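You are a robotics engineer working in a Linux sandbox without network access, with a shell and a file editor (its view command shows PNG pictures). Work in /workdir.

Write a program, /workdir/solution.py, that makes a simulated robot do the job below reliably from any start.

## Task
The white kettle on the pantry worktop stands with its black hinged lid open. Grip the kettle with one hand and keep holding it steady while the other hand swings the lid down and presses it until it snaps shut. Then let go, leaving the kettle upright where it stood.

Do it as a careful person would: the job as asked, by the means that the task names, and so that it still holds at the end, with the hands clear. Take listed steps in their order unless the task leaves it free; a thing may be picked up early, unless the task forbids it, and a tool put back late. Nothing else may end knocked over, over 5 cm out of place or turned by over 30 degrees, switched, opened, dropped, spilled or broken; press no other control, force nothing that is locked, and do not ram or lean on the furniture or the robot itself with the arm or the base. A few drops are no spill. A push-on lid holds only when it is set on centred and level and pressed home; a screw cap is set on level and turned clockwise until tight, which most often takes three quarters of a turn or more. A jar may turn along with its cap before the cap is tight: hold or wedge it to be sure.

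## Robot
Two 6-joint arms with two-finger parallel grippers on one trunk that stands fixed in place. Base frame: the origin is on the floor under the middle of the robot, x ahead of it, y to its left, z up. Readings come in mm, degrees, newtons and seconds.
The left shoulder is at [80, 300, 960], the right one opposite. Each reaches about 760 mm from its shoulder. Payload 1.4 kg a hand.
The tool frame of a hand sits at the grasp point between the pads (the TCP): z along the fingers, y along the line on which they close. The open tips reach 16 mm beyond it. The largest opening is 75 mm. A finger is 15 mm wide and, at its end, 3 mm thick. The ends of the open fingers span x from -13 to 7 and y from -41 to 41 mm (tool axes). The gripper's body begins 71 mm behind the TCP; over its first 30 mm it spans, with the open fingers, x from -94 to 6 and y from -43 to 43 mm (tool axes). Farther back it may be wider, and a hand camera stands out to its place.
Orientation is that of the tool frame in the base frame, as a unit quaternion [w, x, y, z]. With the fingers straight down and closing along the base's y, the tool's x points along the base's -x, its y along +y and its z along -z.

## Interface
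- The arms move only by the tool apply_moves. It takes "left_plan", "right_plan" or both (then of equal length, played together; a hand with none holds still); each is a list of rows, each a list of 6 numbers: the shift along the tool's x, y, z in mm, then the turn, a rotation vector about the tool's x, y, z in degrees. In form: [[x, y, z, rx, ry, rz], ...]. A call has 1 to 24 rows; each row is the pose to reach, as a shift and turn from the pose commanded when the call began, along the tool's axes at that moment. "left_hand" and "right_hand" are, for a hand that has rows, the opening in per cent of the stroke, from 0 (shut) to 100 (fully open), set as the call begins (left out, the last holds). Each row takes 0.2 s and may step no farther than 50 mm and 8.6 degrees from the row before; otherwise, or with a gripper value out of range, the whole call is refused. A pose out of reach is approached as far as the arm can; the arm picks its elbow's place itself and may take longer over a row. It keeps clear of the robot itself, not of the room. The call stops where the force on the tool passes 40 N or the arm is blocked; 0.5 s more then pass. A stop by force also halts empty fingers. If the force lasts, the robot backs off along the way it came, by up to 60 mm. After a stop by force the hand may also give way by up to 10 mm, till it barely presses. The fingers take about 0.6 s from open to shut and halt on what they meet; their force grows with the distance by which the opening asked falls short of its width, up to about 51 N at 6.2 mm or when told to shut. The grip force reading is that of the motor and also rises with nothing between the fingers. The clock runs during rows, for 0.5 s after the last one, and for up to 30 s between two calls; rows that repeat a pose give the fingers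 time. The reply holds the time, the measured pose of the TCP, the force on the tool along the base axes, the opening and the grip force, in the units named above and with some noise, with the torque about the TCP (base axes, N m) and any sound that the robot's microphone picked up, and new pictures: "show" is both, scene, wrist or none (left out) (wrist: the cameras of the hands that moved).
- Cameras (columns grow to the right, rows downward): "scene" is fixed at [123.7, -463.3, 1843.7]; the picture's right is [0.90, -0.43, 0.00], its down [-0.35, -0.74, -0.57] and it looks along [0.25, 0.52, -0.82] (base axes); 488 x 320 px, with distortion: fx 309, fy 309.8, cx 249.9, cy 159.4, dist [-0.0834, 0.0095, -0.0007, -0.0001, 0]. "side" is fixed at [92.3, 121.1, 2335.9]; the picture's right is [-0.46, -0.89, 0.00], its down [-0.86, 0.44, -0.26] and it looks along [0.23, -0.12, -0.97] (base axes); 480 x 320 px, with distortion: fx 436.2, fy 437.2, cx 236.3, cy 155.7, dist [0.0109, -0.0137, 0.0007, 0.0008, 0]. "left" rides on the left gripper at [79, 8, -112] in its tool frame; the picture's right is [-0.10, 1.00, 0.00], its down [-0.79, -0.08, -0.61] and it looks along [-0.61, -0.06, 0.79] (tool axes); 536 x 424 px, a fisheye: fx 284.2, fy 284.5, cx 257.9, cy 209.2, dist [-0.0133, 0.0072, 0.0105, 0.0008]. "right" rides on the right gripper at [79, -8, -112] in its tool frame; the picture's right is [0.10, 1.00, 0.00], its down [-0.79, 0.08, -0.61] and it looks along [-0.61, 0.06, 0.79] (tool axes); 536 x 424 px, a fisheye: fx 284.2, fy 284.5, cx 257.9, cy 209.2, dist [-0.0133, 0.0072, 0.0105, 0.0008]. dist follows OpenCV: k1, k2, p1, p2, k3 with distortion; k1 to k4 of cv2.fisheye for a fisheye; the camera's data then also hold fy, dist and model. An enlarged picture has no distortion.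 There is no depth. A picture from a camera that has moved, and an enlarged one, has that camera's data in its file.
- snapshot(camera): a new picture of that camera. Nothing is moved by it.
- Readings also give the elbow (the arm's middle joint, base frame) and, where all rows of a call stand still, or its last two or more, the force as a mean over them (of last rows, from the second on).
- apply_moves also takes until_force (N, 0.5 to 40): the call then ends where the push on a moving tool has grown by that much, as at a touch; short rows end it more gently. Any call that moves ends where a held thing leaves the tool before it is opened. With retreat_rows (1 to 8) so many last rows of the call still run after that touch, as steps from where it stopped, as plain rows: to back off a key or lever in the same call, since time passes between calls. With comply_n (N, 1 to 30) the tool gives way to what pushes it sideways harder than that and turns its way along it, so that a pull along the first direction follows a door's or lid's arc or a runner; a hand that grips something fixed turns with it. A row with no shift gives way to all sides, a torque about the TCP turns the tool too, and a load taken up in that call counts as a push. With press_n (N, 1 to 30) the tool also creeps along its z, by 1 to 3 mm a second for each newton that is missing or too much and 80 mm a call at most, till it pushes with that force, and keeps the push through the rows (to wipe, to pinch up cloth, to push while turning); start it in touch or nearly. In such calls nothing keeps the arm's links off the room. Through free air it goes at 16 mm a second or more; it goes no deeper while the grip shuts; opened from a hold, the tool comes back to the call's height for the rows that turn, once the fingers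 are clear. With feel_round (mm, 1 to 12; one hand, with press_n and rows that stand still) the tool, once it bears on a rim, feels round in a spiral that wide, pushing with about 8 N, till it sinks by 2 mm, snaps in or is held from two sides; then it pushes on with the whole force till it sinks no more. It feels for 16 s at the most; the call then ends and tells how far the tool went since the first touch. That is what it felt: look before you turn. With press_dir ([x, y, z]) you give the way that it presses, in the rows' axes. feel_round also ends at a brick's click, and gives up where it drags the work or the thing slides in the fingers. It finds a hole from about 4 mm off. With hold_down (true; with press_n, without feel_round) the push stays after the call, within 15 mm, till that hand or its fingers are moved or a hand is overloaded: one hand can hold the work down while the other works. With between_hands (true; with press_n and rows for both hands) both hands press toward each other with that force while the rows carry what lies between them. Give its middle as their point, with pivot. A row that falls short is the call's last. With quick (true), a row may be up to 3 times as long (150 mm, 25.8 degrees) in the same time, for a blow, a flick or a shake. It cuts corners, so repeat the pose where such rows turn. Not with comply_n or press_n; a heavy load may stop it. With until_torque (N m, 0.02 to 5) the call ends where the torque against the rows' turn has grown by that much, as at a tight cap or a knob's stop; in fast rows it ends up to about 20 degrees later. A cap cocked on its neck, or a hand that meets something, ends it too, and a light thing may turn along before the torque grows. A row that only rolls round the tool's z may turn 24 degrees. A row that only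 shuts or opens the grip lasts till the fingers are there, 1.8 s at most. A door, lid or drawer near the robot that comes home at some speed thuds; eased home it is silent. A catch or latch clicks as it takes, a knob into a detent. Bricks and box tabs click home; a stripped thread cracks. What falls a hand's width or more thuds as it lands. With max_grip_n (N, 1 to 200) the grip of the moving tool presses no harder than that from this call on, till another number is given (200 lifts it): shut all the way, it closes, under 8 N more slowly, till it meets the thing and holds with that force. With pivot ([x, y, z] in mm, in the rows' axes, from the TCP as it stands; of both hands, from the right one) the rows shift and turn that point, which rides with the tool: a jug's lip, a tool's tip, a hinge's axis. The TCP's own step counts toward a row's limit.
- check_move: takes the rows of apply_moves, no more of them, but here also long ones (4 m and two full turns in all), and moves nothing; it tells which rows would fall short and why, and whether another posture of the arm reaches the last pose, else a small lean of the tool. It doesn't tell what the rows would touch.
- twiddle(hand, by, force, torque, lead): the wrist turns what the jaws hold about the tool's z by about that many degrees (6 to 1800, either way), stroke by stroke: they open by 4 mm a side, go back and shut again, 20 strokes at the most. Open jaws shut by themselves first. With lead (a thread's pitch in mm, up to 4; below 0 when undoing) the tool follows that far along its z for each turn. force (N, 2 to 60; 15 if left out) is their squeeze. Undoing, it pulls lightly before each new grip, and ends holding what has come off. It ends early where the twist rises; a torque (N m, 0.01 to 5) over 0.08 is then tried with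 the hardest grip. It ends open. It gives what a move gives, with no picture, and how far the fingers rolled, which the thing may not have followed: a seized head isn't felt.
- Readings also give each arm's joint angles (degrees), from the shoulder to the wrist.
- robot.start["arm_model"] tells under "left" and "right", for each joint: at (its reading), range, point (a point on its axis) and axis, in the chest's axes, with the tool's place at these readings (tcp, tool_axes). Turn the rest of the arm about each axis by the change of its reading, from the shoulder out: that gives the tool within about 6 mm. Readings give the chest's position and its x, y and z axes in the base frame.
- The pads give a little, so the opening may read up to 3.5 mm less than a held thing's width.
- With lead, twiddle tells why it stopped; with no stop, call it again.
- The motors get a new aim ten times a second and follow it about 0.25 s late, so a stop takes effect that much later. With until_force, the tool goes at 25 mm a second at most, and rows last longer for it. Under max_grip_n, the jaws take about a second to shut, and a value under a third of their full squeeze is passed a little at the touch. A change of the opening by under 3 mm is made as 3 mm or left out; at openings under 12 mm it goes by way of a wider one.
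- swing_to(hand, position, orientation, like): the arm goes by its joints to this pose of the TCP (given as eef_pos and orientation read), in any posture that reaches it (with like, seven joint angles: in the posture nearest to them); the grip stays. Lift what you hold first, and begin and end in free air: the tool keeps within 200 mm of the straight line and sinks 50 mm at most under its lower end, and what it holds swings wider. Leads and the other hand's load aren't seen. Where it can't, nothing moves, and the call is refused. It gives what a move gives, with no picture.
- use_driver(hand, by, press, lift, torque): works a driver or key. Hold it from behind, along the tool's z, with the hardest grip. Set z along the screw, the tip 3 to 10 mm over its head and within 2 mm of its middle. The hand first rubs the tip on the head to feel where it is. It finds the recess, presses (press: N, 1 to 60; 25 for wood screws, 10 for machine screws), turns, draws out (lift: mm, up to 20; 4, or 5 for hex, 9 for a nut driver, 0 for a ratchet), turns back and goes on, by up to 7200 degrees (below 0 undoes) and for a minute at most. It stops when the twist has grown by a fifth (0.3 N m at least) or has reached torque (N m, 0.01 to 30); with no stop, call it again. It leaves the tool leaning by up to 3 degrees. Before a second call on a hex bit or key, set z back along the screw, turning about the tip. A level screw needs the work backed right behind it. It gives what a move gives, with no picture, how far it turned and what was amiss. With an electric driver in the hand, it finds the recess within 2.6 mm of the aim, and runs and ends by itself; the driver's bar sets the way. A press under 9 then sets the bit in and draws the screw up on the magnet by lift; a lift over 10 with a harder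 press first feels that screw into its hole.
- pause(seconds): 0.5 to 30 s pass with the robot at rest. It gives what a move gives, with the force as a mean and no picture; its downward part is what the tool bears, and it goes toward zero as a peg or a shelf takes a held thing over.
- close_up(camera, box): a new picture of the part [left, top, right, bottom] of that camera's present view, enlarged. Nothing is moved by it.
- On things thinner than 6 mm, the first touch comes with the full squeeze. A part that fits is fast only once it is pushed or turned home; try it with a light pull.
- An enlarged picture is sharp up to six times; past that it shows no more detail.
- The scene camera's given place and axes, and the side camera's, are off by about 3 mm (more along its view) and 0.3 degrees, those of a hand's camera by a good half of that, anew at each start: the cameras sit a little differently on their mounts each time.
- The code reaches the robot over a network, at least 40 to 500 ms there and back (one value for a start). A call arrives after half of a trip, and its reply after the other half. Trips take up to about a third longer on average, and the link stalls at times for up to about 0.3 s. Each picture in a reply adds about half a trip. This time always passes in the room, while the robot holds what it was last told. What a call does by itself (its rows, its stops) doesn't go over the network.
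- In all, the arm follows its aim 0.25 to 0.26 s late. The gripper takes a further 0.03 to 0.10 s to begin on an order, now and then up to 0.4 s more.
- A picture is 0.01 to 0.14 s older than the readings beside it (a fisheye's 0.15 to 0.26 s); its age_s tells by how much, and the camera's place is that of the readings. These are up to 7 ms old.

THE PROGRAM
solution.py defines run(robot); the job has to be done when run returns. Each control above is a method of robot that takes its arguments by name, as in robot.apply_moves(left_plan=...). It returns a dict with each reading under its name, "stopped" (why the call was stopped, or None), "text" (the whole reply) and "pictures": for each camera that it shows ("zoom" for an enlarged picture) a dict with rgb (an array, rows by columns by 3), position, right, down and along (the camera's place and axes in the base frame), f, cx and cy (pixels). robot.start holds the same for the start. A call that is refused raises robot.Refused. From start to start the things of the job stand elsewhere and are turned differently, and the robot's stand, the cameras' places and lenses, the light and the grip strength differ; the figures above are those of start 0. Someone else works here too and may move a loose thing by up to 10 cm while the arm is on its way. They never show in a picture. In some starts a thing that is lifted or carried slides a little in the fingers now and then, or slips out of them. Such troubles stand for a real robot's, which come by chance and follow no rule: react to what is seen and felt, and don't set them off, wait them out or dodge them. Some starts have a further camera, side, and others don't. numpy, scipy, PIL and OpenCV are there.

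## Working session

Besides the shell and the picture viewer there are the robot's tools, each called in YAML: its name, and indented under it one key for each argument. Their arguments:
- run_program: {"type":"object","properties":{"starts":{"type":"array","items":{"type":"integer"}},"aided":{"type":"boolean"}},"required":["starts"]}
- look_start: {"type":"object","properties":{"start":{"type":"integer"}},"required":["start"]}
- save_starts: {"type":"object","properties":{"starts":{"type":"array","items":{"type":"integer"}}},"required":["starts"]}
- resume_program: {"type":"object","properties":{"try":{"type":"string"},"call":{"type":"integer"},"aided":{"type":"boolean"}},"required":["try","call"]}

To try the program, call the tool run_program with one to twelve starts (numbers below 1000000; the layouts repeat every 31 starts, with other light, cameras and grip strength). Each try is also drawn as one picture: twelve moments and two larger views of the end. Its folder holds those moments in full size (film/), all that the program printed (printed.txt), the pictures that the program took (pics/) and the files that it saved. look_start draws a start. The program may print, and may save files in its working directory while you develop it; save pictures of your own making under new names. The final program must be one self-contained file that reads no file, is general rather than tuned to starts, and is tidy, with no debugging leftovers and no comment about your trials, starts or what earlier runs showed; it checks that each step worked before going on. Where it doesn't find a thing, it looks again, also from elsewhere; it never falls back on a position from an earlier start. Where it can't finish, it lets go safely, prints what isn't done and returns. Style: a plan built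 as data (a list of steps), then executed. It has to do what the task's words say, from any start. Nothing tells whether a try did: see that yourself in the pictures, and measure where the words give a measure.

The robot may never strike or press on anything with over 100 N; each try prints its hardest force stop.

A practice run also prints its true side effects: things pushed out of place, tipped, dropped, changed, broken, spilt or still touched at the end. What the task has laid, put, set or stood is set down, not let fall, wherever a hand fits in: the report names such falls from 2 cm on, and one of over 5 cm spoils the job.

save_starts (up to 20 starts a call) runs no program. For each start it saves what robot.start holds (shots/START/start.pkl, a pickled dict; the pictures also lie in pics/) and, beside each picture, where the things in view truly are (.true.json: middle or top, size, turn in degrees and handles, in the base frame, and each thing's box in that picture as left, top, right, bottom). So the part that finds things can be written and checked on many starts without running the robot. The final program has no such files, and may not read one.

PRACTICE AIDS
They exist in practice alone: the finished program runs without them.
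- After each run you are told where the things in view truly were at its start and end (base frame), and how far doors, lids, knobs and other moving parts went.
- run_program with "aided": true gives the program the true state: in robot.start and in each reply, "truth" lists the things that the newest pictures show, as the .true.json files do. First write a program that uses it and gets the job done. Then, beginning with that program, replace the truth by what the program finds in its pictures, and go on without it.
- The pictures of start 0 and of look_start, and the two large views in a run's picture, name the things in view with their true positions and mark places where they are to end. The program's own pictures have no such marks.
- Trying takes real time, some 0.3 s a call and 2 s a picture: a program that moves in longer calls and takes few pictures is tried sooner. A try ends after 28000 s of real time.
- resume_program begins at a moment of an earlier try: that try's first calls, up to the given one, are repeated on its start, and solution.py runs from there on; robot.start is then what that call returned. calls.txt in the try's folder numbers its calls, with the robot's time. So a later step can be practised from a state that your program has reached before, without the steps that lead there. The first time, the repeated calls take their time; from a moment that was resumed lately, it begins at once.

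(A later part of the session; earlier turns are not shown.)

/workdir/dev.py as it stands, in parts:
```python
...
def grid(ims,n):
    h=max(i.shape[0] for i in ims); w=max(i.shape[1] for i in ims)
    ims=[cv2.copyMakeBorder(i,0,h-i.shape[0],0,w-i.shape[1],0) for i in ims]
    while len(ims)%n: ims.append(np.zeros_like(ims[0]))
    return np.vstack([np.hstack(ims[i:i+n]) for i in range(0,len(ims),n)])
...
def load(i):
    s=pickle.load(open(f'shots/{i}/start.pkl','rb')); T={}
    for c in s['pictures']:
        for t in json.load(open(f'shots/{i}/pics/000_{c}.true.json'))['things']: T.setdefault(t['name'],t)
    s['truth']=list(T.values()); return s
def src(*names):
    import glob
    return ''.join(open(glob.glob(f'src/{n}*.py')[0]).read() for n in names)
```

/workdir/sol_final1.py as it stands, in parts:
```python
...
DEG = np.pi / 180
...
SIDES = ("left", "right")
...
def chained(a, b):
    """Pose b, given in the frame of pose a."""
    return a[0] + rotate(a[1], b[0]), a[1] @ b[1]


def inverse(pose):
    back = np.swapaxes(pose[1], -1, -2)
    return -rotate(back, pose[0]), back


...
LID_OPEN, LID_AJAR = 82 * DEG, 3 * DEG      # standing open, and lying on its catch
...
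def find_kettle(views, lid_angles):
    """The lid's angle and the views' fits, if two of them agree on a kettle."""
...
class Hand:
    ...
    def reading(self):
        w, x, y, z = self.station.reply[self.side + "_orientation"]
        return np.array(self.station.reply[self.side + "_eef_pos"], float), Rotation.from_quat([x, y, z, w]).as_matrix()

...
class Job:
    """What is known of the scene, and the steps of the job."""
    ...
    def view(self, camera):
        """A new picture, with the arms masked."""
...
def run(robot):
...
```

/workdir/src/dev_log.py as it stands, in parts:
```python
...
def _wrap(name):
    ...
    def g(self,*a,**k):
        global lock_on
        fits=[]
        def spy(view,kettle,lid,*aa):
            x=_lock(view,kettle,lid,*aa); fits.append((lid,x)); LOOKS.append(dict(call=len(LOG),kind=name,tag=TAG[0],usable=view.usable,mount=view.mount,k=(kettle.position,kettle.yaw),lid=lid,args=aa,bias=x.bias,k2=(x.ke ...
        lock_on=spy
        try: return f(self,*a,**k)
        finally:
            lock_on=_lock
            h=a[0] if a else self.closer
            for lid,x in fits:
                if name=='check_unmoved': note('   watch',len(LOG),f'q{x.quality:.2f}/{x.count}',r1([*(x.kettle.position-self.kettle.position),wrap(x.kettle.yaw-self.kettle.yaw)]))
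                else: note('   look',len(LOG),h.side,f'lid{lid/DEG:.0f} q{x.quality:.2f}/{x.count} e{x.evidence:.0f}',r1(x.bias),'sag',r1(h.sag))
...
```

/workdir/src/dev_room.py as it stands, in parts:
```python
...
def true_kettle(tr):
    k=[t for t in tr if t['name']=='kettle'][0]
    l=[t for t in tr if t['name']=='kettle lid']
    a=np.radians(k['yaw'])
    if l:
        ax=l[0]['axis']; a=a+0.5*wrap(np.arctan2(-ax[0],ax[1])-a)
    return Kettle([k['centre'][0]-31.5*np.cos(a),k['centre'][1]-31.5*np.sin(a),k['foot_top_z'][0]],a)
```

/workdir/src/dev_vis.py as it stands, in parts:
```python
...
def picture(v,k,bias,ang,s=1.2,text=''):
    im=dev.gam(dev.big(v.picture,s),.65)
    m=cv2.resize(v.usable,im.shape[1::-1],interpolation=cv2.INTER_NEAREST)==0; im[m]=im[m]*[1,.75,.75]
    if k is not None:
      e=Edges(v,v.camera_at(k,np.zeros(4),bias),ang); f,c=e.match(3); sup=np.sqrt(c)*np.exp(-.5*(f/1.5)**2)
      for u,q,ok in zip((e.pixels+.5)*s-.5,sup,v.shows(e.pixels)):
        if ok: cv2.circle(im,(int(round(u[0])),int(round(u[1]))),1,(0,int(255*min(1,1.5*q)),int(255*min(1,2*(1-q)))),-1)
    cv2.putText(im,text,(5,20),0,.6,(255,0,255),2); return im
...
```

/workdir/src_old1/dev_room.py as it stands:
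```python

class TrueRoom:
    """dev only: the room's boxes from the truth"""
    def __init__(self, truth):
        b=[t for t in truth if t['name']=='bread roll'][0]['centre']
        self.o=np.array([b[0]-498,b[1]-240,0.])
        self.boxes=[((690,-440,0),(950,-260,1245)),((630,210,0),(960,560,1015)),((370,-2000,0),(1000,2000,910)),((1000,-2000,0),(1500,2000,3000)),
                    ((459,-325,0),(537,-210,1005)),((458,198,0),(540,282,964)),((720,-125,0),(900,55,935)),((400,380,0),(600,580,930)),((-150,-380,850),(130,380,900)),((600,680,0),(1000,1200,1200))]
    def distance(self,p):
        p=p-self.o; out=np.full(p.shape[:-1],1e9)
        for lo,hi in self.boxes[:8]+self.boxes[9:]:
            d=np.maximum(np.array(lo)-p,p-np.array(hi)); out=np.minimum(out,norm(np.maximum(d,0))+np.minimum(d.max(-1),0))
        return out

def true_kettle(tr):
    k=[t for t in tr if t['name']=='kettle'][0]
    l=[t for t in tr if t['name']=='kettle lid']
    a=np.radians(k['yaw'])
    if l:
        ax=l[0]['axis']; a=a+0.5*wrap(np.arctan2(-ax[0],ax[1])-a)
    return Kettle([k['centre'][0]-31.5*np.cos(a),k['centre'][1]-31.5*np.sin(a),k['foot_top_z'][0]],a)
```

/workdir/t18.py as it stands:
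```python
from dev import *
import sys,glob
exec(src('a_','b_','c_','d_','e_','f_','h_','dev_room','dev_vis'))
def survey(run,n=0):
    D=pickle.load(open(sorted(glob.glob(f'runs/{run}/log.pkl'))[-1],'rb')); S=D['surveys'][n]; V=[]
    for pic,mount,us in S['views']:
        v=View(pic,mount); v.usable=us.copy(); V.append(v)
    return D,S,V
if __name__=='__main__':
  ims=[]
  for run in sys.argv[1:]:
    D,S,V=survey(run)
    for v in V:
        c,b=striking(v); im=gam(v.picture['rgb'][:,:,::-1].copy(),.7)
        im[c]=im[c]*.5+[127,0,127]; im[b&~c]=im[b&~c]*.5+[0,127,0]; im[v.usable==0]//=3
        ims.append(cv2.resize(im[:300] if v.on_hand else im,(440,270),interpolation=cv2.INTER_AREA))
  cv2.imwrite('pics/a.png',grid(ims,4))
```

View /workdir/runs/019_start62020/film.png

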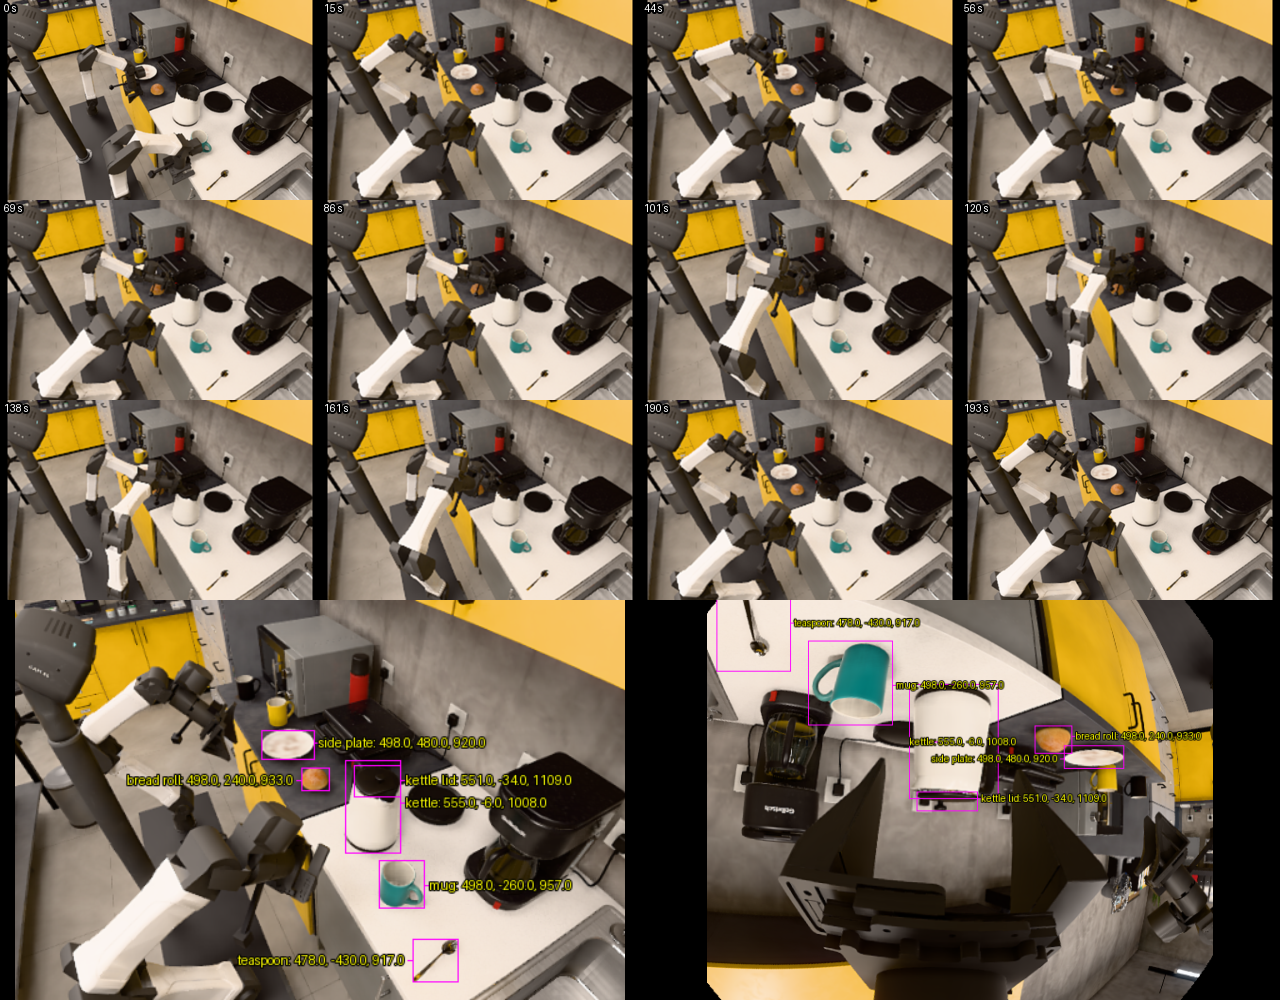

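run_program:
  starts: [930000,930008,930017,930021,930024,930006,930028]

```text
start 930000: the program ran to its end; ended at 165 s after 65 calls; force stops 0; side effects: none; picture: runs/020_start930000/film.png
truly, at the start (base frame, mm): kettle middle [481.0, 19.0, 1008.0], turned 0.0 degrees; kettle lid middle [503.0, 20.0, 1166.0], turned to 81.9 degrees (shut 0.0, open 82.0); bread roll middle [498.0, 290.0, 933.0]; teaspoon middle [478.0, -380.0, 917.0], turned 10.0 degrees; mug middle [498.0, -210.0, 957.0], turned -72.0 degrees; side plate middle [498.0, 530.0, 920.0], turned 0.0 degrees; kettle switch middle [505.0, -78.0, 932.0], turned to -0.0 degrees (shut 0.0, open 14.0); pantry unit cupboard door middle [427.0, -128.0, 515.0], turned to 0.0 degrees (shut 0.0, open 94.0); snack cupboard second door middle [407.0, 430.0, 480.0], turned to 0.0 degrees (shut 0.0, open 92.0)
truly, at the end (base frame, mm): kettle middle [484.0, 19.0, 1008.0], turned -1.0 degrees; kettle lid middle [456.0, 20.0, 1109.0], turned to -0.0 degrees (shut 0.0, open 82.0); mug middle [498.0, -210.0, 957.0], turned -72.0 degrees; bread roll middle [498.0, 290.0, 933.0]; kettle switch middle [506.0, -78.0, 932.0], turned to 0.0 degrees (shut 0.0, open 14.0); teaspoon middle [478.0, -380.0, 917.0], turned 10.0 degrees; side plate middle [498.0, 530.0, 920.0], turned 0.0 degrees
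truly, parts that move: kettle lid turns from 0 (shut) to 82 (open) degrees: 81.9 at the start, -0 to 82 on the way, -0 at the end; kettle switch turns from 0 (shut) to 14 (open) degrees: -0 at the start, -0 to -0 on the way, 0 at the end; pantry unit cupboard door turns from 0 (shut) to 94 (open) degrees: 0 at the start, 0 to 0 on the way, 0 at the end; snack cupboard second door turns from 0 (shut) to 92 (open) degrees: 0 at the start, 0 to 0 on the way, 0 at the end; sandwich press switch turns from -7 (shut) to 7 (open) degrees: -7 at the start, -7 to -7 on the way, -7 at the end; sandwich press plate turns from 0 (shut) to 100 (open) degrees: -0 at the start, -0 to -0 on the way, -0 at the end; coffee machine switch turns from -7 (shut) to 7 (open) degrees: -7 at the start, -7 to -7 on the way, -7 at the end; coffee machine lid turns from 0 (shut) to 100 (open) degrees: -0 at the start, -0 to -0 on the way, -0 at the end
The lid is shut and the hands are clear.

start 930008: the program ran to its end; ended at 162 s after 63 calls; force stops 0; side effects: none; picture: runs/020_start930008/film.png
truly, at the start (base frame, mm): kettle middle [463.0, -47.0, 1008.0], turned -10.0 degrees; kettle lid middle [484.0, -50.0, 1166.0], turned to 81.9 degrees (shut 0.0, open 82.0); bread roll middle [448.0, 190.0, 933.0]; side plate middle [448.0, 430.0, 920.0], turned 0.0 degrees; teaspoon middle [428.0, -480.0, 917.0], turned 10.0 degrees; mug middle [448.0, -310.0, 957.0], turned -72.0 degrees; sandwich press switch middle [597.0, 190.0, 938.0], turned to -7.0 degrees (shut -7.0, open 7.0); mug middle [501.0, 620.0, 957.0], turned 0.0 degrees; kettle switch middle [469.0, -146.0, 932.0], turned to -0.0 degrees (shut 0.0, open 14.0); sandwich press plate middle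 [711.0, 300.0, 1003.0], turned to -0.0 degrees (shut 0.0, open 100.0); microwave timer dial middle [548.0, 647.0, 1007.0], turned to -0.0 degrees (shut 0.0, open 300.0); microwave power dial middle [548.0, 647.0, 1104.0], turned to 180.0 degrees (shut 0.0, open 180.0); sandwich press middle [734.0, 300.0, 944.0], turned -90.0 degrees
truly, at the end (base frame, mm): kettle middle [465.0, -47.0, 1008.0], turned -9.0 degrees; kettle lid middle [437.0, -42.0, 1109.0], turned to -0.0 degrees (shut 0.0, open 82.0); mug middle [448.0, -310.0, 957.0], turned -72.0 degrees; bread roll middle [448.0, 190.0, 933.0]; kettle switch middle [473.0, -146.0, 932.0], turned to 0.0 degrees (shut 0.0, open 14.0); side plate middle [448.0, 430.0, 920.0], turned 0.0 degrees; teaspoon middle [428.0, -480.0, 917.0], turned 10.0 degrees; sandwich press switch middle [597.0, 190.0, 938.0], turned to -7.0 degrees (shut -7.0, open 7.0)
truly, parts that move: kettle lid turns from 0 (shut) to 82 (open) degrees: 81.9 at the start, -0 to 81.9 on the way, -0 at the end; sandwich press switch turns from -7 (shut) to 7 (open) degrees: -7 at the start, -7 to -7 on the way, -7 at the end; kettle switch turns from 0 (shut) to 14 (open) degrees: -0 at the start, -0 to -0 on the way, 0 at the end; sandwich press plate turns from 0 (shut) to 100 (open) degrees: -0 at the start, -0 to -0 on the way, -0 at the end; microwave timer dial turns from 0 (shut) to 300 (open) degrees: -0 at the start, -0 to -0 on the way, -0 at the end; microwave power dial turns from 0 (shut) to 180 (open) degrees: 180 at the start, 180 to 180 on the way, 180 at the end; coffee machine switch turns from -7 (shut) to 7 (open) degrees: -7 at the start, -7 to -7 on the way, -7 at the end; coffee machine lid turns from 0 (shut) to 100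 (open) degrees: -0 at the start, -0 to -0 on the way, -0 at the end
The lid is shut and the hands are clear.

start 930017: the program ran to its end; ended at 344 s after 112 calls; force stops 0; side effects: none; picture: runs/020_start930017/film.png
truly, at the start (base frame, mm): kettle middle [484.0, 17.0, 1008.0], turned -12.0 degrees; kettle lid middle [505.0, 13.0, 1166.0], turned to 81.9 degrees (shut 0.0, open 82.0); bread roll middle [448.0, 240.0, 933.0]; teaspoon middle [428.0, -430.0, 917.0], turned 10.0 degrees; side plate middle [448.0, 480.0, 920.0], turned 0.0 degrees; mug middle [448.0, -260.0, 957.0], turned -72.0 degrees; sandwich press switch middle [597.0, 240.0, 938.0], turned to -7.0 degrees (shut -7.0, open 7.0); sandwich press plate middle [711.0, 350.0, 1003.0], turned to -0.0 degrees (shut 0.0, open 100.0); mug middle [501.0, 670.0, 957.0], turned 0.0 degrees; coffee machine switch middle [643.0, -398.0, 928.0], turned to -7.0 degrees (shut -7.0, open 7.0); sandwich press middle [734.0, 350.0, 944.0], turned -90.0 degrees; kettle switch middle [487.0, -82.0, 932.0], turned to -0.0 degrees (shut 0.0, open 14.0)
truly, at the end (base frame, mm): kettle middle [486.0, 16.0, 1008.0], turned -11.0 degrees; kettle lid middle [458.0, 22.0, 1109.0], turned to -0.0 degrees (shut 0.0, open 82.0); bread roll middle [448.0, 240.0, 933.0]; mug middle [448.0, -260.0, 957.0], turned -72.0 degrees; kettle switch middle [492.0, -83.0, 932.0], turned to 0.0 degrees (shut 0.0, open 14.0); teaspoon middle [428.0, -430.0, 917.0], turned 10.0 degrees; side plate middle [448.0, 480.0, 920.0], turned 0.0 degrees; sandwich press switch middle [597.0, 240.0, 938.0], turned to -7.0 degrees (shut -7.0, open 7.0)
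truly, parts that move: kettle lid turns from 0 (shut) to 82 (open) degrees: 81.9 at the start, -0 to 81.9 on the way, -0 at the end; sandwich press switch turns from -7 (shut) to 7 (open) degrees: -7 at the start, -7 to -7 on the way, -7 at the end; sandwich press plate turns from 0 (shut) to 100 (open) degrees: -0 at the start, -0 to -0 on the way, -0 at the end; coffee machine switch turns from -7 (shut) to 7 (open) degrees: -7 at the start, -7 to -7 on the way, -7 at the end; kettle switch turns from 0 (shut) to 14 (open) degrees: -0 at the start, -0 to -0 on the way, 0 at the end; coffee machine lid turns from 0 (shut) to 100 (open) degrees: -0 at the start, -0 to -0 on the way, -0 at the end
Could not see that the kettle stands shut: the lid stands open again.
Could not reach for the handle: the kettle is no longer where it was.
Could not reach for the handle: the kettle is no longer where it was.
Could not reach for the handle: the kettle is no longer where it was.
Could not reach for the handle: the kettle is no longer where it was.
Could not reach for the handle: the kettle is no longer where it was.
Not done: reach for the handle; grip the handle; reach behind the lid; swing the lid down; press the lid until it snaps; see that the kettle stands shut

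start 930021: the program ran to its end; ended at 159 s after 66 calls; force stops 0; side effects: none; picture: runs/020_start930021/film.png
truly, at the start (base frame, mm): kettle middle [547.0, -15.0, 1008.0], turned 54.0 degrees; kettle lid middle [559.0, 3.0, 1166.0], turned to 81.9 degrees (shut 0.0, open 82.0); mug middle [548.0, -260.0, 957.0], turned -72.0 degrees; bread roll middle [548.0, 240.0, 933.0]; teaspoon middle [528.0, -430.0, 917.0], turned 10.0 degrees; side plate middle [548.0, 480.0, 920.0], turned 0.0 degrees; kettle switch middle [639.0, -53.0, 932.0], turned to -0.0 degrees (shut 0.0, open 14.0); pantry unit cupboard door middle [477.0, -178.0, 515.0], turned to 0.0 degrees (shut 0.0, open 94.0); snack cupboard second door middle [457.0, 380.0, 480.0], turned to 0.0 degrees (shut 0.0, open 92.0); coffee machine switch middle [743.0, -398.0, 928.0], turned to -7.0 degrees (shut -7.0, open 7.0)
truly, at the end (base frame, mm): kettle middle [547.0, -14.0, 1008.0], turned 53.0 degrees; kettle lid middle [530.0, -36.0, 1109.0], turned to -0.0 degrees (shut 0.0, open 82.0); mug middle [548.0, -260.0, 957.0], turned -72.0 degrees; bread roll middle [548.0, 240.0, 933.0]; teaspoon middle [528.0, -430.0, 917.0], turned 10.0 degrees; side plate middle [548.0, 480.0, 920.0], turned 0.0 degrees
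truly, parts that move: kettle lid turns from 0 (shut) to 82 (open) degrees: 81.9 at the start, -0 to 81.9 on the way, -0 at the end; kettle switch turns from 0 (shut) to 14 (open) degrees: -0 at the start, -0 to -0 on the way, 0 at the end; pantry unit cupboard door turns from 0 (shut) to 94 (open) degrees: 0 at the start, 0 to 0 on the way, 0 at the end; snack cupboard second door turns from 0 (shut) to 92 (open) degrees: 0 at the start, 0 to 0 on the way, 0 at the end; coffee machine switch turns from -7 (shut) to 7 (open) degrees: -7 at the start, -7 to -7 on the way, -7 at the end; sandwich press switch turns from -7 (shut) to 7 (open) degrees: -7 at the start, -7 to -7 on the way, -7 at the end; sandwich press plate turns from 0 (shut) to 100 (open) degrees: -0 at the start, -0 to -0 on the way, -0 at the end
The lid is shut and the hands are clear.

start 930024: the program ran to its end; ended at 172 s after 69 calls; force stops 0; side effects: none; picture: runs/020_start930024/film.png
truly, at the start (base frame, mm): kettle middle [559.0, 47.0, 1008.0], turned 73.0 degrees; kettle lid middle [565.0, 68.0, 1166.0], turned to 81.9 degrees (shut 0.0, open 82.0); bread roll middle [498.0, 290.0, 933.0]; teaspoon middle [478.0, -380.0, 917.0], turned 10.0 degrees; mug middle [498.0, -210.0, 957.0], turned -72.0 degrees; side plate middle [498.0, 530.0, 920.0], turned 0.0 degrees; sandwich press switch middle [647.0, 290.0, 938.0], turned to -7.0 degrees (shut -7.0, open 7.0); coffee machine switch middle [693.0, -348.0, 928.0], turned to -7.0 degrees (shut -7.0, open 7.0); pantry unit cupboard door middle [427.0, -128.0, 515.0], turned to 0.0 degrees (shut 0.0, open 94.0); kettle switch middle [659.0, 41.0, 932.0], turned to -0.0 degrees (shut 0.0, open 14.0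); snack cupboard second door middle [407.0, 430.0, 480.0], turned to 0.0 degrees (shut 0.0, open 92.0)
truly, at the end (base frame, mm): kettle middle [564.0, 48.0, 1008.0], turned 71.0 degrees; kettle lid middle [554.0, 22.0, 1109.0], turned to -0.0 degrees (shut 0.0, open 82.0); mug middle [498.0, -210.0, 957.0], turned -72.0 degrees; bread roll middle [498.0, 290.0, 933.0]; teaspoon middle [478.0, -380.0, 917.0], turned 10.0 degrees; side plate middle [498.0, 530.0, 920.0], turned 0.0 degrees
truly, parts that move: kettle lid turns from 0 (shut) to 82 (open) degrees: 81.9 at the start, -0 to 81.9 on the way, -0 at the end; sandwich press switch turns from -7 (shut) to 7 (open) degrees: -7 at the start, -7 to -7 on the way, -7 at the end; coffee machine switch turns from -7 (shut) to 7 (open) degrees: -7 at the start, -7 to -7 on the way, -7 at the end; pantry unit cupboard door turns from 0 (shut) to 94 (open) degrees: 0 at the start, 0 to 0 on the way, 0 at the end; kettle switch turns from 0 (shut) to 14 (open) degrees: -0 at the start, -0 to -0 on the way, 0 at the end; snack cupboard second door turns from 0 (shut) to 92 (open) degrees: 0 at the start, 0 to 0 on the way, 0 at the end; sandwich press plate turns from 0 (shut) to 100 (open) degrees: -0 at the start, -0 to -0 on the way, -0 at the end; coffee machine lid turns from 0 (shut) to 100 (open) degrees: -0 at the start, -0 to -0 on the way, -0 at the end
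The lid is shut and the hands are clear.

start 930006: the program ran to its end; ended at 192 s after 72 calls; force stops 0; side effects: none; picture: runs/020_start930006/film.png
truly, at the start (base frame, mm): kettle middle [562.0, 3.0, 1008.0], turned -69.0 degrees; kettle lid middle [570.0, -18.0, 1166.0], turned to 81.9 degrees (shut 0.0, open 82.0); mug middle [498.0, -260.0, 957.0], turned -72.0 degrees; bread roll middle [498.0, 240.0, 933.0]; teaspoon middle [478.0, -430.0, 917.0], turned 10.0 degrees; side plate middle [498.0, 480.0, 920.0], turned 0.0 degrees; kettle switch middle [480.0, -54.0, 932.0], turned to -0.0 degrees (shut 0.0, open 14.0); sandwich press switch middle [647.0, 240.0, 938.0], turned to -7.0 degrees (shut -7.0, open 7.0); coffee machine switch middle [693.0, -398.0, 928.0], turned to -7.0 degrees (shut -7.0, open 7.0); pantry unit cupboard door middle [427.0, -178.0, 515.0], turned to 0.0 degrees (shut 0.0, open 94.0); snack cupboard second door middle [407.0, 380.0, 480.0], turned to 0.0 degrees (shut 0.0, open 92.0); mug middle [551.0, 670.0, 957.0], turned 0.0 degrees
truly, at the end (base frame, mm): kettle middle [563.0, 2.0, 1008.0], turned -68.0 degrees; kettle lid middle [553.0, 28.0, 1109.0], turned to -0.0 degrees (shut 0.0, open 82.0); mug middle [498.0, -260.0, 957.0], turned -72.0 degrees; bread roll middle [498.0, 240.0, 933.0]; kettle switch middle [482.0, -56.0, 932.0], turned to 0.0 degrees (shut 0.0, open 14.0); teaspoon middle [478.0, -430.0, 917.0], turned 10.0 degrees; side plate middle [498.0, 480.0, 920.0], turned 0.0 degrees
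truly, parts that move: kettle lid turns from 0 (shut) to 82 (open) degrees: 81.9 at the start, -0 to 81.9 on the way, -0 at the end; kettle switch turns from 0 (shut) to 14 (open) degrees: -0 at the start, -0 to -0 on the way, 0 at the end; sandwich press switch turns from -7 (shut) to 7 (open) degrees: -7 at the start, -7 to -7 on the way, -7 at the end; coffee machine switch turns from -7 (shut) to 7 (open) degrees: -7 at the start, -7 to -7 on the way, -7 at the end; pantry unit cupboard door turns from 0 (shut) to 94 (open) degrees: 0 at the start, 0 to 0 on the way, 0 at the end; snack cupboard second door turns from 0 (shut) to 92 (open) degrees: 0 at the start, 0 to 0 on the way, 0 at the end; coffee machine lid turns from 0 (shut) to 100 (open) degrees: -0 at the start, -0 to -0 on the way, -0 at the end; sandwich press plate turns from 0 (shut) to 100 (open) degrees: -0 at the start, -0 to -0 on the way, -0 at the end
The lid is shut and the hands are clear.

start 930028: the program ran to its end; ended at 210 s after 77 calls; force stops 0; side effects: none; picture: runs/020_start930028/film.png
truly, at the start (base frame, mm): kettle middle [586.0, -20.0, 1008.0], turned 25.0 degrees; kettle lid middle [605.0, -10.0, 1166.0], turned to 81.9 degrees (shut 0.0, open 82.0); bread roll middle [598.0, 240.0, 933.0]; mug middle [598.0, -260.0, 957.0], turned -72.0 degrees; teaspoon middle [578.0, -430.0, 917.0], turned 10.0 degrees; side plate middle [598.0, 480.0, 920.0], turned 0.0 degrees; kettle switch middle [648.0, -97.0, 932.0], turned to -0.0 degrees (shut 0.0, open 14.0); sandwich press switch middle [747.0, 240.0, 938.0], turned to -7.0 degrees (shut -7.0, open 7.0); pantry unit cupboard door middle [527.0, -178.0, 515.0], turned to 0.0 degrees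 (shut 0.0, open 94.0); coffee machine switch middle [793.0, -398.0, 928.0], turned to -7.0 degrees (shut -7.0, open 7.0); snack cupboard second door middle [507.0, 380.0, 480.0], turned to 0.0 degrees (shut 0.0, open 92.0); mug middle [651.0, 670.0, 957.0], turned 0.0 degrees
truly, at the end (base frame, mm): kettle middle [587.0, -19.0, 1008.0], turned 24.0 degrees; kettle lid middle [561.0, -30.0, 1109.0], turned to -0.0 degrees (shut 0.0, open 82.0); mug middle [598.0, -260.0, 957.0], turned -72.0 degrees; bread roll middle [598.0, 240.0, 933.0]
truly, parts that move: kettle lid turns from 0 (shut) to 82 (open) degrees: 81.9 at the start, -0 to 81.9 on the way, -0 at the end; kettle switch turns from 0 (shut) to 14 (open) degrees: -0 at the start, -0 to -0 on the way, 0 at the end; sandwich press switch turns from -7 (shut) to 7 (open) degrees: -7 at the start, -7 to -7 on the way, -7 at the end; pantry unit cupboard door turns from 0 (shut) to 94 (open) degrees: 0 at the start, 0 to 0 on the way, 0 at the end; coffee machine switch turns from -7 (shut) to 7 (open) degrees: -7 at the start, -7 to -7 on the way, -7 at the end; snack cupboard second door turns from 0 (shut) to 92 (open) degrees: 0 at the start, 0 to 0 on the way, 0 at the end; sandwich press plate turns from 0 (shut) to 100 (open) degrees: -0 at the start, -0 to -0 on the way, -0 at the end; coffee machine lid turns from 0 (shut) to 100 (open) degrees: -0 at the start, -0 to -0 on the way, -0 at the end
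The lid is shut and the hands are clear.
```

```bash
cd /workdir && ls runs/020_start930017 && ls runs/020_start930017/pics | grep png | tail -48 | tr '\n' ' ' && sed -n '60,74p' runs/020_start930017/calls.txt | cut -c1-110 && cat runs/020_start930017/pics/$(ls runs/020_start930017/pics | grep json | tail -1) | tr -d ' \n' | cut -c1-600
```

```text
calls.txt
film
film.png
pics
printed.txt
solution.py
007_side.png 008_left.png 013_left.png 014_right.png 017_left.png 018_right.png 020_left.png 022_right.png 025_left.png 026_right.png 032_left.png 033_right.png 039_left.png 040_right.png 051_left.png 053_left.png 056_left.png 059_left.png 065_left.png 093_left.png 094_right.png 095_scene.png 096_side.png 100_left.png 101_right.png 102_scene.png 103_side.png 104_left.png 108_left.png 109_right.png 110_scene.png 111_side.png 112_left.png 116_left.png 117_right.png 118_scene.png 119_side.png 120_left.png 124_left.png 125_right.png 126_scene.png 127_side.png 128_left.png 132_left.png 133_right.png 134_scene.png 135_side.png 136_left.png 60 140.5 s apply_moves
61 144.7 s apply_moves
62 147.8 s apply_moves
63 151.8 s apply_moves
64 153.6 s apply_moves
65 156.0 s apply_moves
66 158.4 s apply_moves
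67 161.8 s apply_moves
68 164.6 s apply_moves
69 168.4 s apply_moves
70 172.3 s apply_moves
71 174.5 s apply_moves
72 176.3 s apply_moves
73 176.4 s snapshot
74 176.6 s snapshot
{"position":[130.0,314.1,1156.0],"right":[0.5662,0.8213,0.071],"down":[0.0734,-0.136,0.988],"along":[0.821,-0.5542,-0.1373],"f":284.2,"cx":257.9,"cy":209.2,"fy":284.5,"dist":[-0.0133,0.0072,0.0105,0.0008],"model":"fisheye","age_s":0.195}
```

```bash
cd /workdir && export OMP_NUM_THREADS=1 OPENBLAS_NUM_THREADS=1 && cat > t28.py <<'E'
# rebuild survey views from a run's pics folder (final build has no log): replay(run) -> list of view lists
from t18 import *
import t18,types,os
exec(src('g_','i_'),vars(t18))
from t18 import *
_,_,V0=survey('016_start48'); SEAT={s:v.seat for s,v in zip(SIDES,V0)}
def pic(f):
    p={k:(np.array(v,float) if isinstance(v,list) and k!='dist' else v) for k,v in json.load(open(f[:-4]+'.json')).items()}
    p['rgb']=cv2.imread(f)[:,:,::-1].copy(); return p
def replay(run):
    F=sorted(glob.glob(f'runs/{run}/pics/*.png')); N=[os.path.basename(f)[4:-4] for f in F]; out=[]
    s=load(int(run.split('start')[1])%31)
    for i in range(len(F)-3):
        if N[i:i+4]==['left','right','scene','side'] and not os.path.basename(F[i]).startswith('000'):
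            P={n:pic(f) for n,f in zip(N[i:i+4],F[i:i+4])}
            robot=types.SimpleNamespace(start=s,snapshot=lambda camera:{'pictures':P},Refused=KeyError); job=Job(robot)
            for x in SIDES:
                p,R=chained((P[x]['position'],np.stack([P[x][a] for a in('right','down','along')],-1)),inverse(SEAT[x]))
                q=Rotation.from_matrix(R).as_quat(); job.station.reply.update({x+'_eef_pos':p,x+'_orientation':[q[3],*q[:3]]})
            out.append([job.view(c) for c in job.cameras])
    return true_kettle(s['truth']),out
if __name__=='__main__':
    k,S=replay('020_start930017'); print(len(S),k.position.round(),round(k.yaw/DEG))
    _ft=t18.fit_together
    def ft(v,kk,a):
        f=_ft(v,kk,a); print('  ',round(a/DEG),f[0].kettle.position.round(),round(f[0].kettle.yaw/DEG),[f'{x.quality:.2f}/{x.count}' for x in f],round(sum(x.evidence for x in f))); return f
    t18.fit_together=ft
    V=S[1]; a,fits=find_kettle(V,(0.,LID_OPEN)); print('truth'); good=ft(V,k,0.)
    cv2.imwrite('pics/a.png',grid([cv2.resize(picture(f.view,f.kettle,f.bias,a,1.0,''),(480,360)) for f in fits],2))
E
python3 t28.py | tr -d "'"
```

```text
7 [453.  24. 910.] -12
   0 [455.  20. 910.] -2 [0.61/162, 0.70/202, 0.54/130, 0.52/106] 208
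   0 [455.  20. 910.] -11 [0.66/149, 0.89/224, 0.67/126, 0.70/105] 304
   82 [455.  20. 911.] -1 [0.51/188, 0.54/246, 0.50/150, 0.41/143] 164
   82 [456.  20. 911.] -11 [0.56/170, 0.72/260, 0.61/128, 0.61/132] 258
   0 [454.  20. 911.] 58 [0.47/202, 0.77/139, 0.48/125, 0.46/107] 162
truth
   0 [455.  20. 910.] -11 [0.66/150, 0.89/224, 0.67/126, 0.70/106] 305
```

```bash
cd /workdir && wc -l src/*.py && cat t28.py && cat build.sh
```

```text
  125 src/a_base.py
   78 src/b_kettle.py
  114 src/c_arm.py
  112 src/d_shape.py
   55 src/dev_exp1.py
   41 src/dev_exp2.py
   57 src/dev_exp3.py
   30 src/dev_exp4.py
   44 src/dev_fault.py
   70 src/dev_log.py
   24 src/dev_room.py
   23 src/dev_vis.py
  277 src/e_sight.py
  165 src/f_plan.py
  176 src/g_motion.py
   73 src/h_clutter.py
  254 src/i_job.py
 1718 total
# rebuild survey views from a run's pics folder (final build has no log): replay(run) -> list of view lists
from t18 import *
import t18,types,os
exec(src('g_','i_'),vars(t18))
from t18 import *
_,_,V0=survey('016_start48'); SEAT={s:v.seat for s,v in zip(SIDES,V0)}
def pic(f):
    p={k:(np.array(v,float) if isinstance(v,list) and k!='dist' else v) for k,v in json.load(open(f[:-4]+'.json')).items()}
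    p['rgb']=cv2.imread(f)[:,:,::-1].copy(); return p
def replay(run):
    F=sorted(glob.glob(f'runs/{run}/pics/*.png')); N=[os.path.basename(f)[4:-4] for f in F]; out=[]
    s=load(int(run.split('start')[1])%31)
    for i in range(len(F)-3):
        if N[i:i+4]==['left','right','scene','side'] and not os.path.basename(F[i]).startswith('000'):
            P={n:pic(f) for n,f in zip(N[i:i+4],F[i:i+4])}
            robot=types.SimpleNamespace(start=s,snapshot=lambda camera:{'pictures':P},Refused=KeyError); job=Job(robot)
            for x in SIDES:
                p,R=chained((P[x]['position'],np.stack([P[x][a] for a in('right','down','along')],-1)),inverse(SEAT[x]))
                q=Rotation.from_matrix(R).as_quat(); job.station.reply.update({x+'_eef_pos':p,x+'_orientation':[q[3],*q[:3]]})
            out.append([job.view(c) for c in job.cameras])
    return true_kettle(s['truth']),out
if __name__=='__main__':
    k,S=replay('020_start930017'); print(len(S),k.position.round(),round(k.yaw/DEG))
    _ft=t18.fit_together
    def ft(v,kk,a):
        f=_ft(v,kk,a); print('  ',round(a/DEG),f[0].kettle.position.round(),round(f[0].kettle.yaw/DEG),[f'{x.quality:.2f}/{x.count}' for x in f],round(sum(x.evidence for x in f))); return f
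    t18.fit_together=ft
    V=S[1]; a,fits=find_kettle(V,(0.,LID_OPEN)); print('truth'); good=ft(V,k,0.)
    cv2.imwrite('pics/a.png',grid([cv2.resize(picture(f.view,f.kettle,f.bias,a,1.0,''),(480,360)) for f in fits],2))
#!/bin/bash
cd /workdir
if [ "$1" = final ]; then cat src/[a-i]_*.py > solution.py; else cat src/[a-i]_*.py src/dev_room.py src/dev_log.py > solution.py; fi
python3 -c "import ast;ast.parse(open('solution.py').read())" && wc -l solution.py
```

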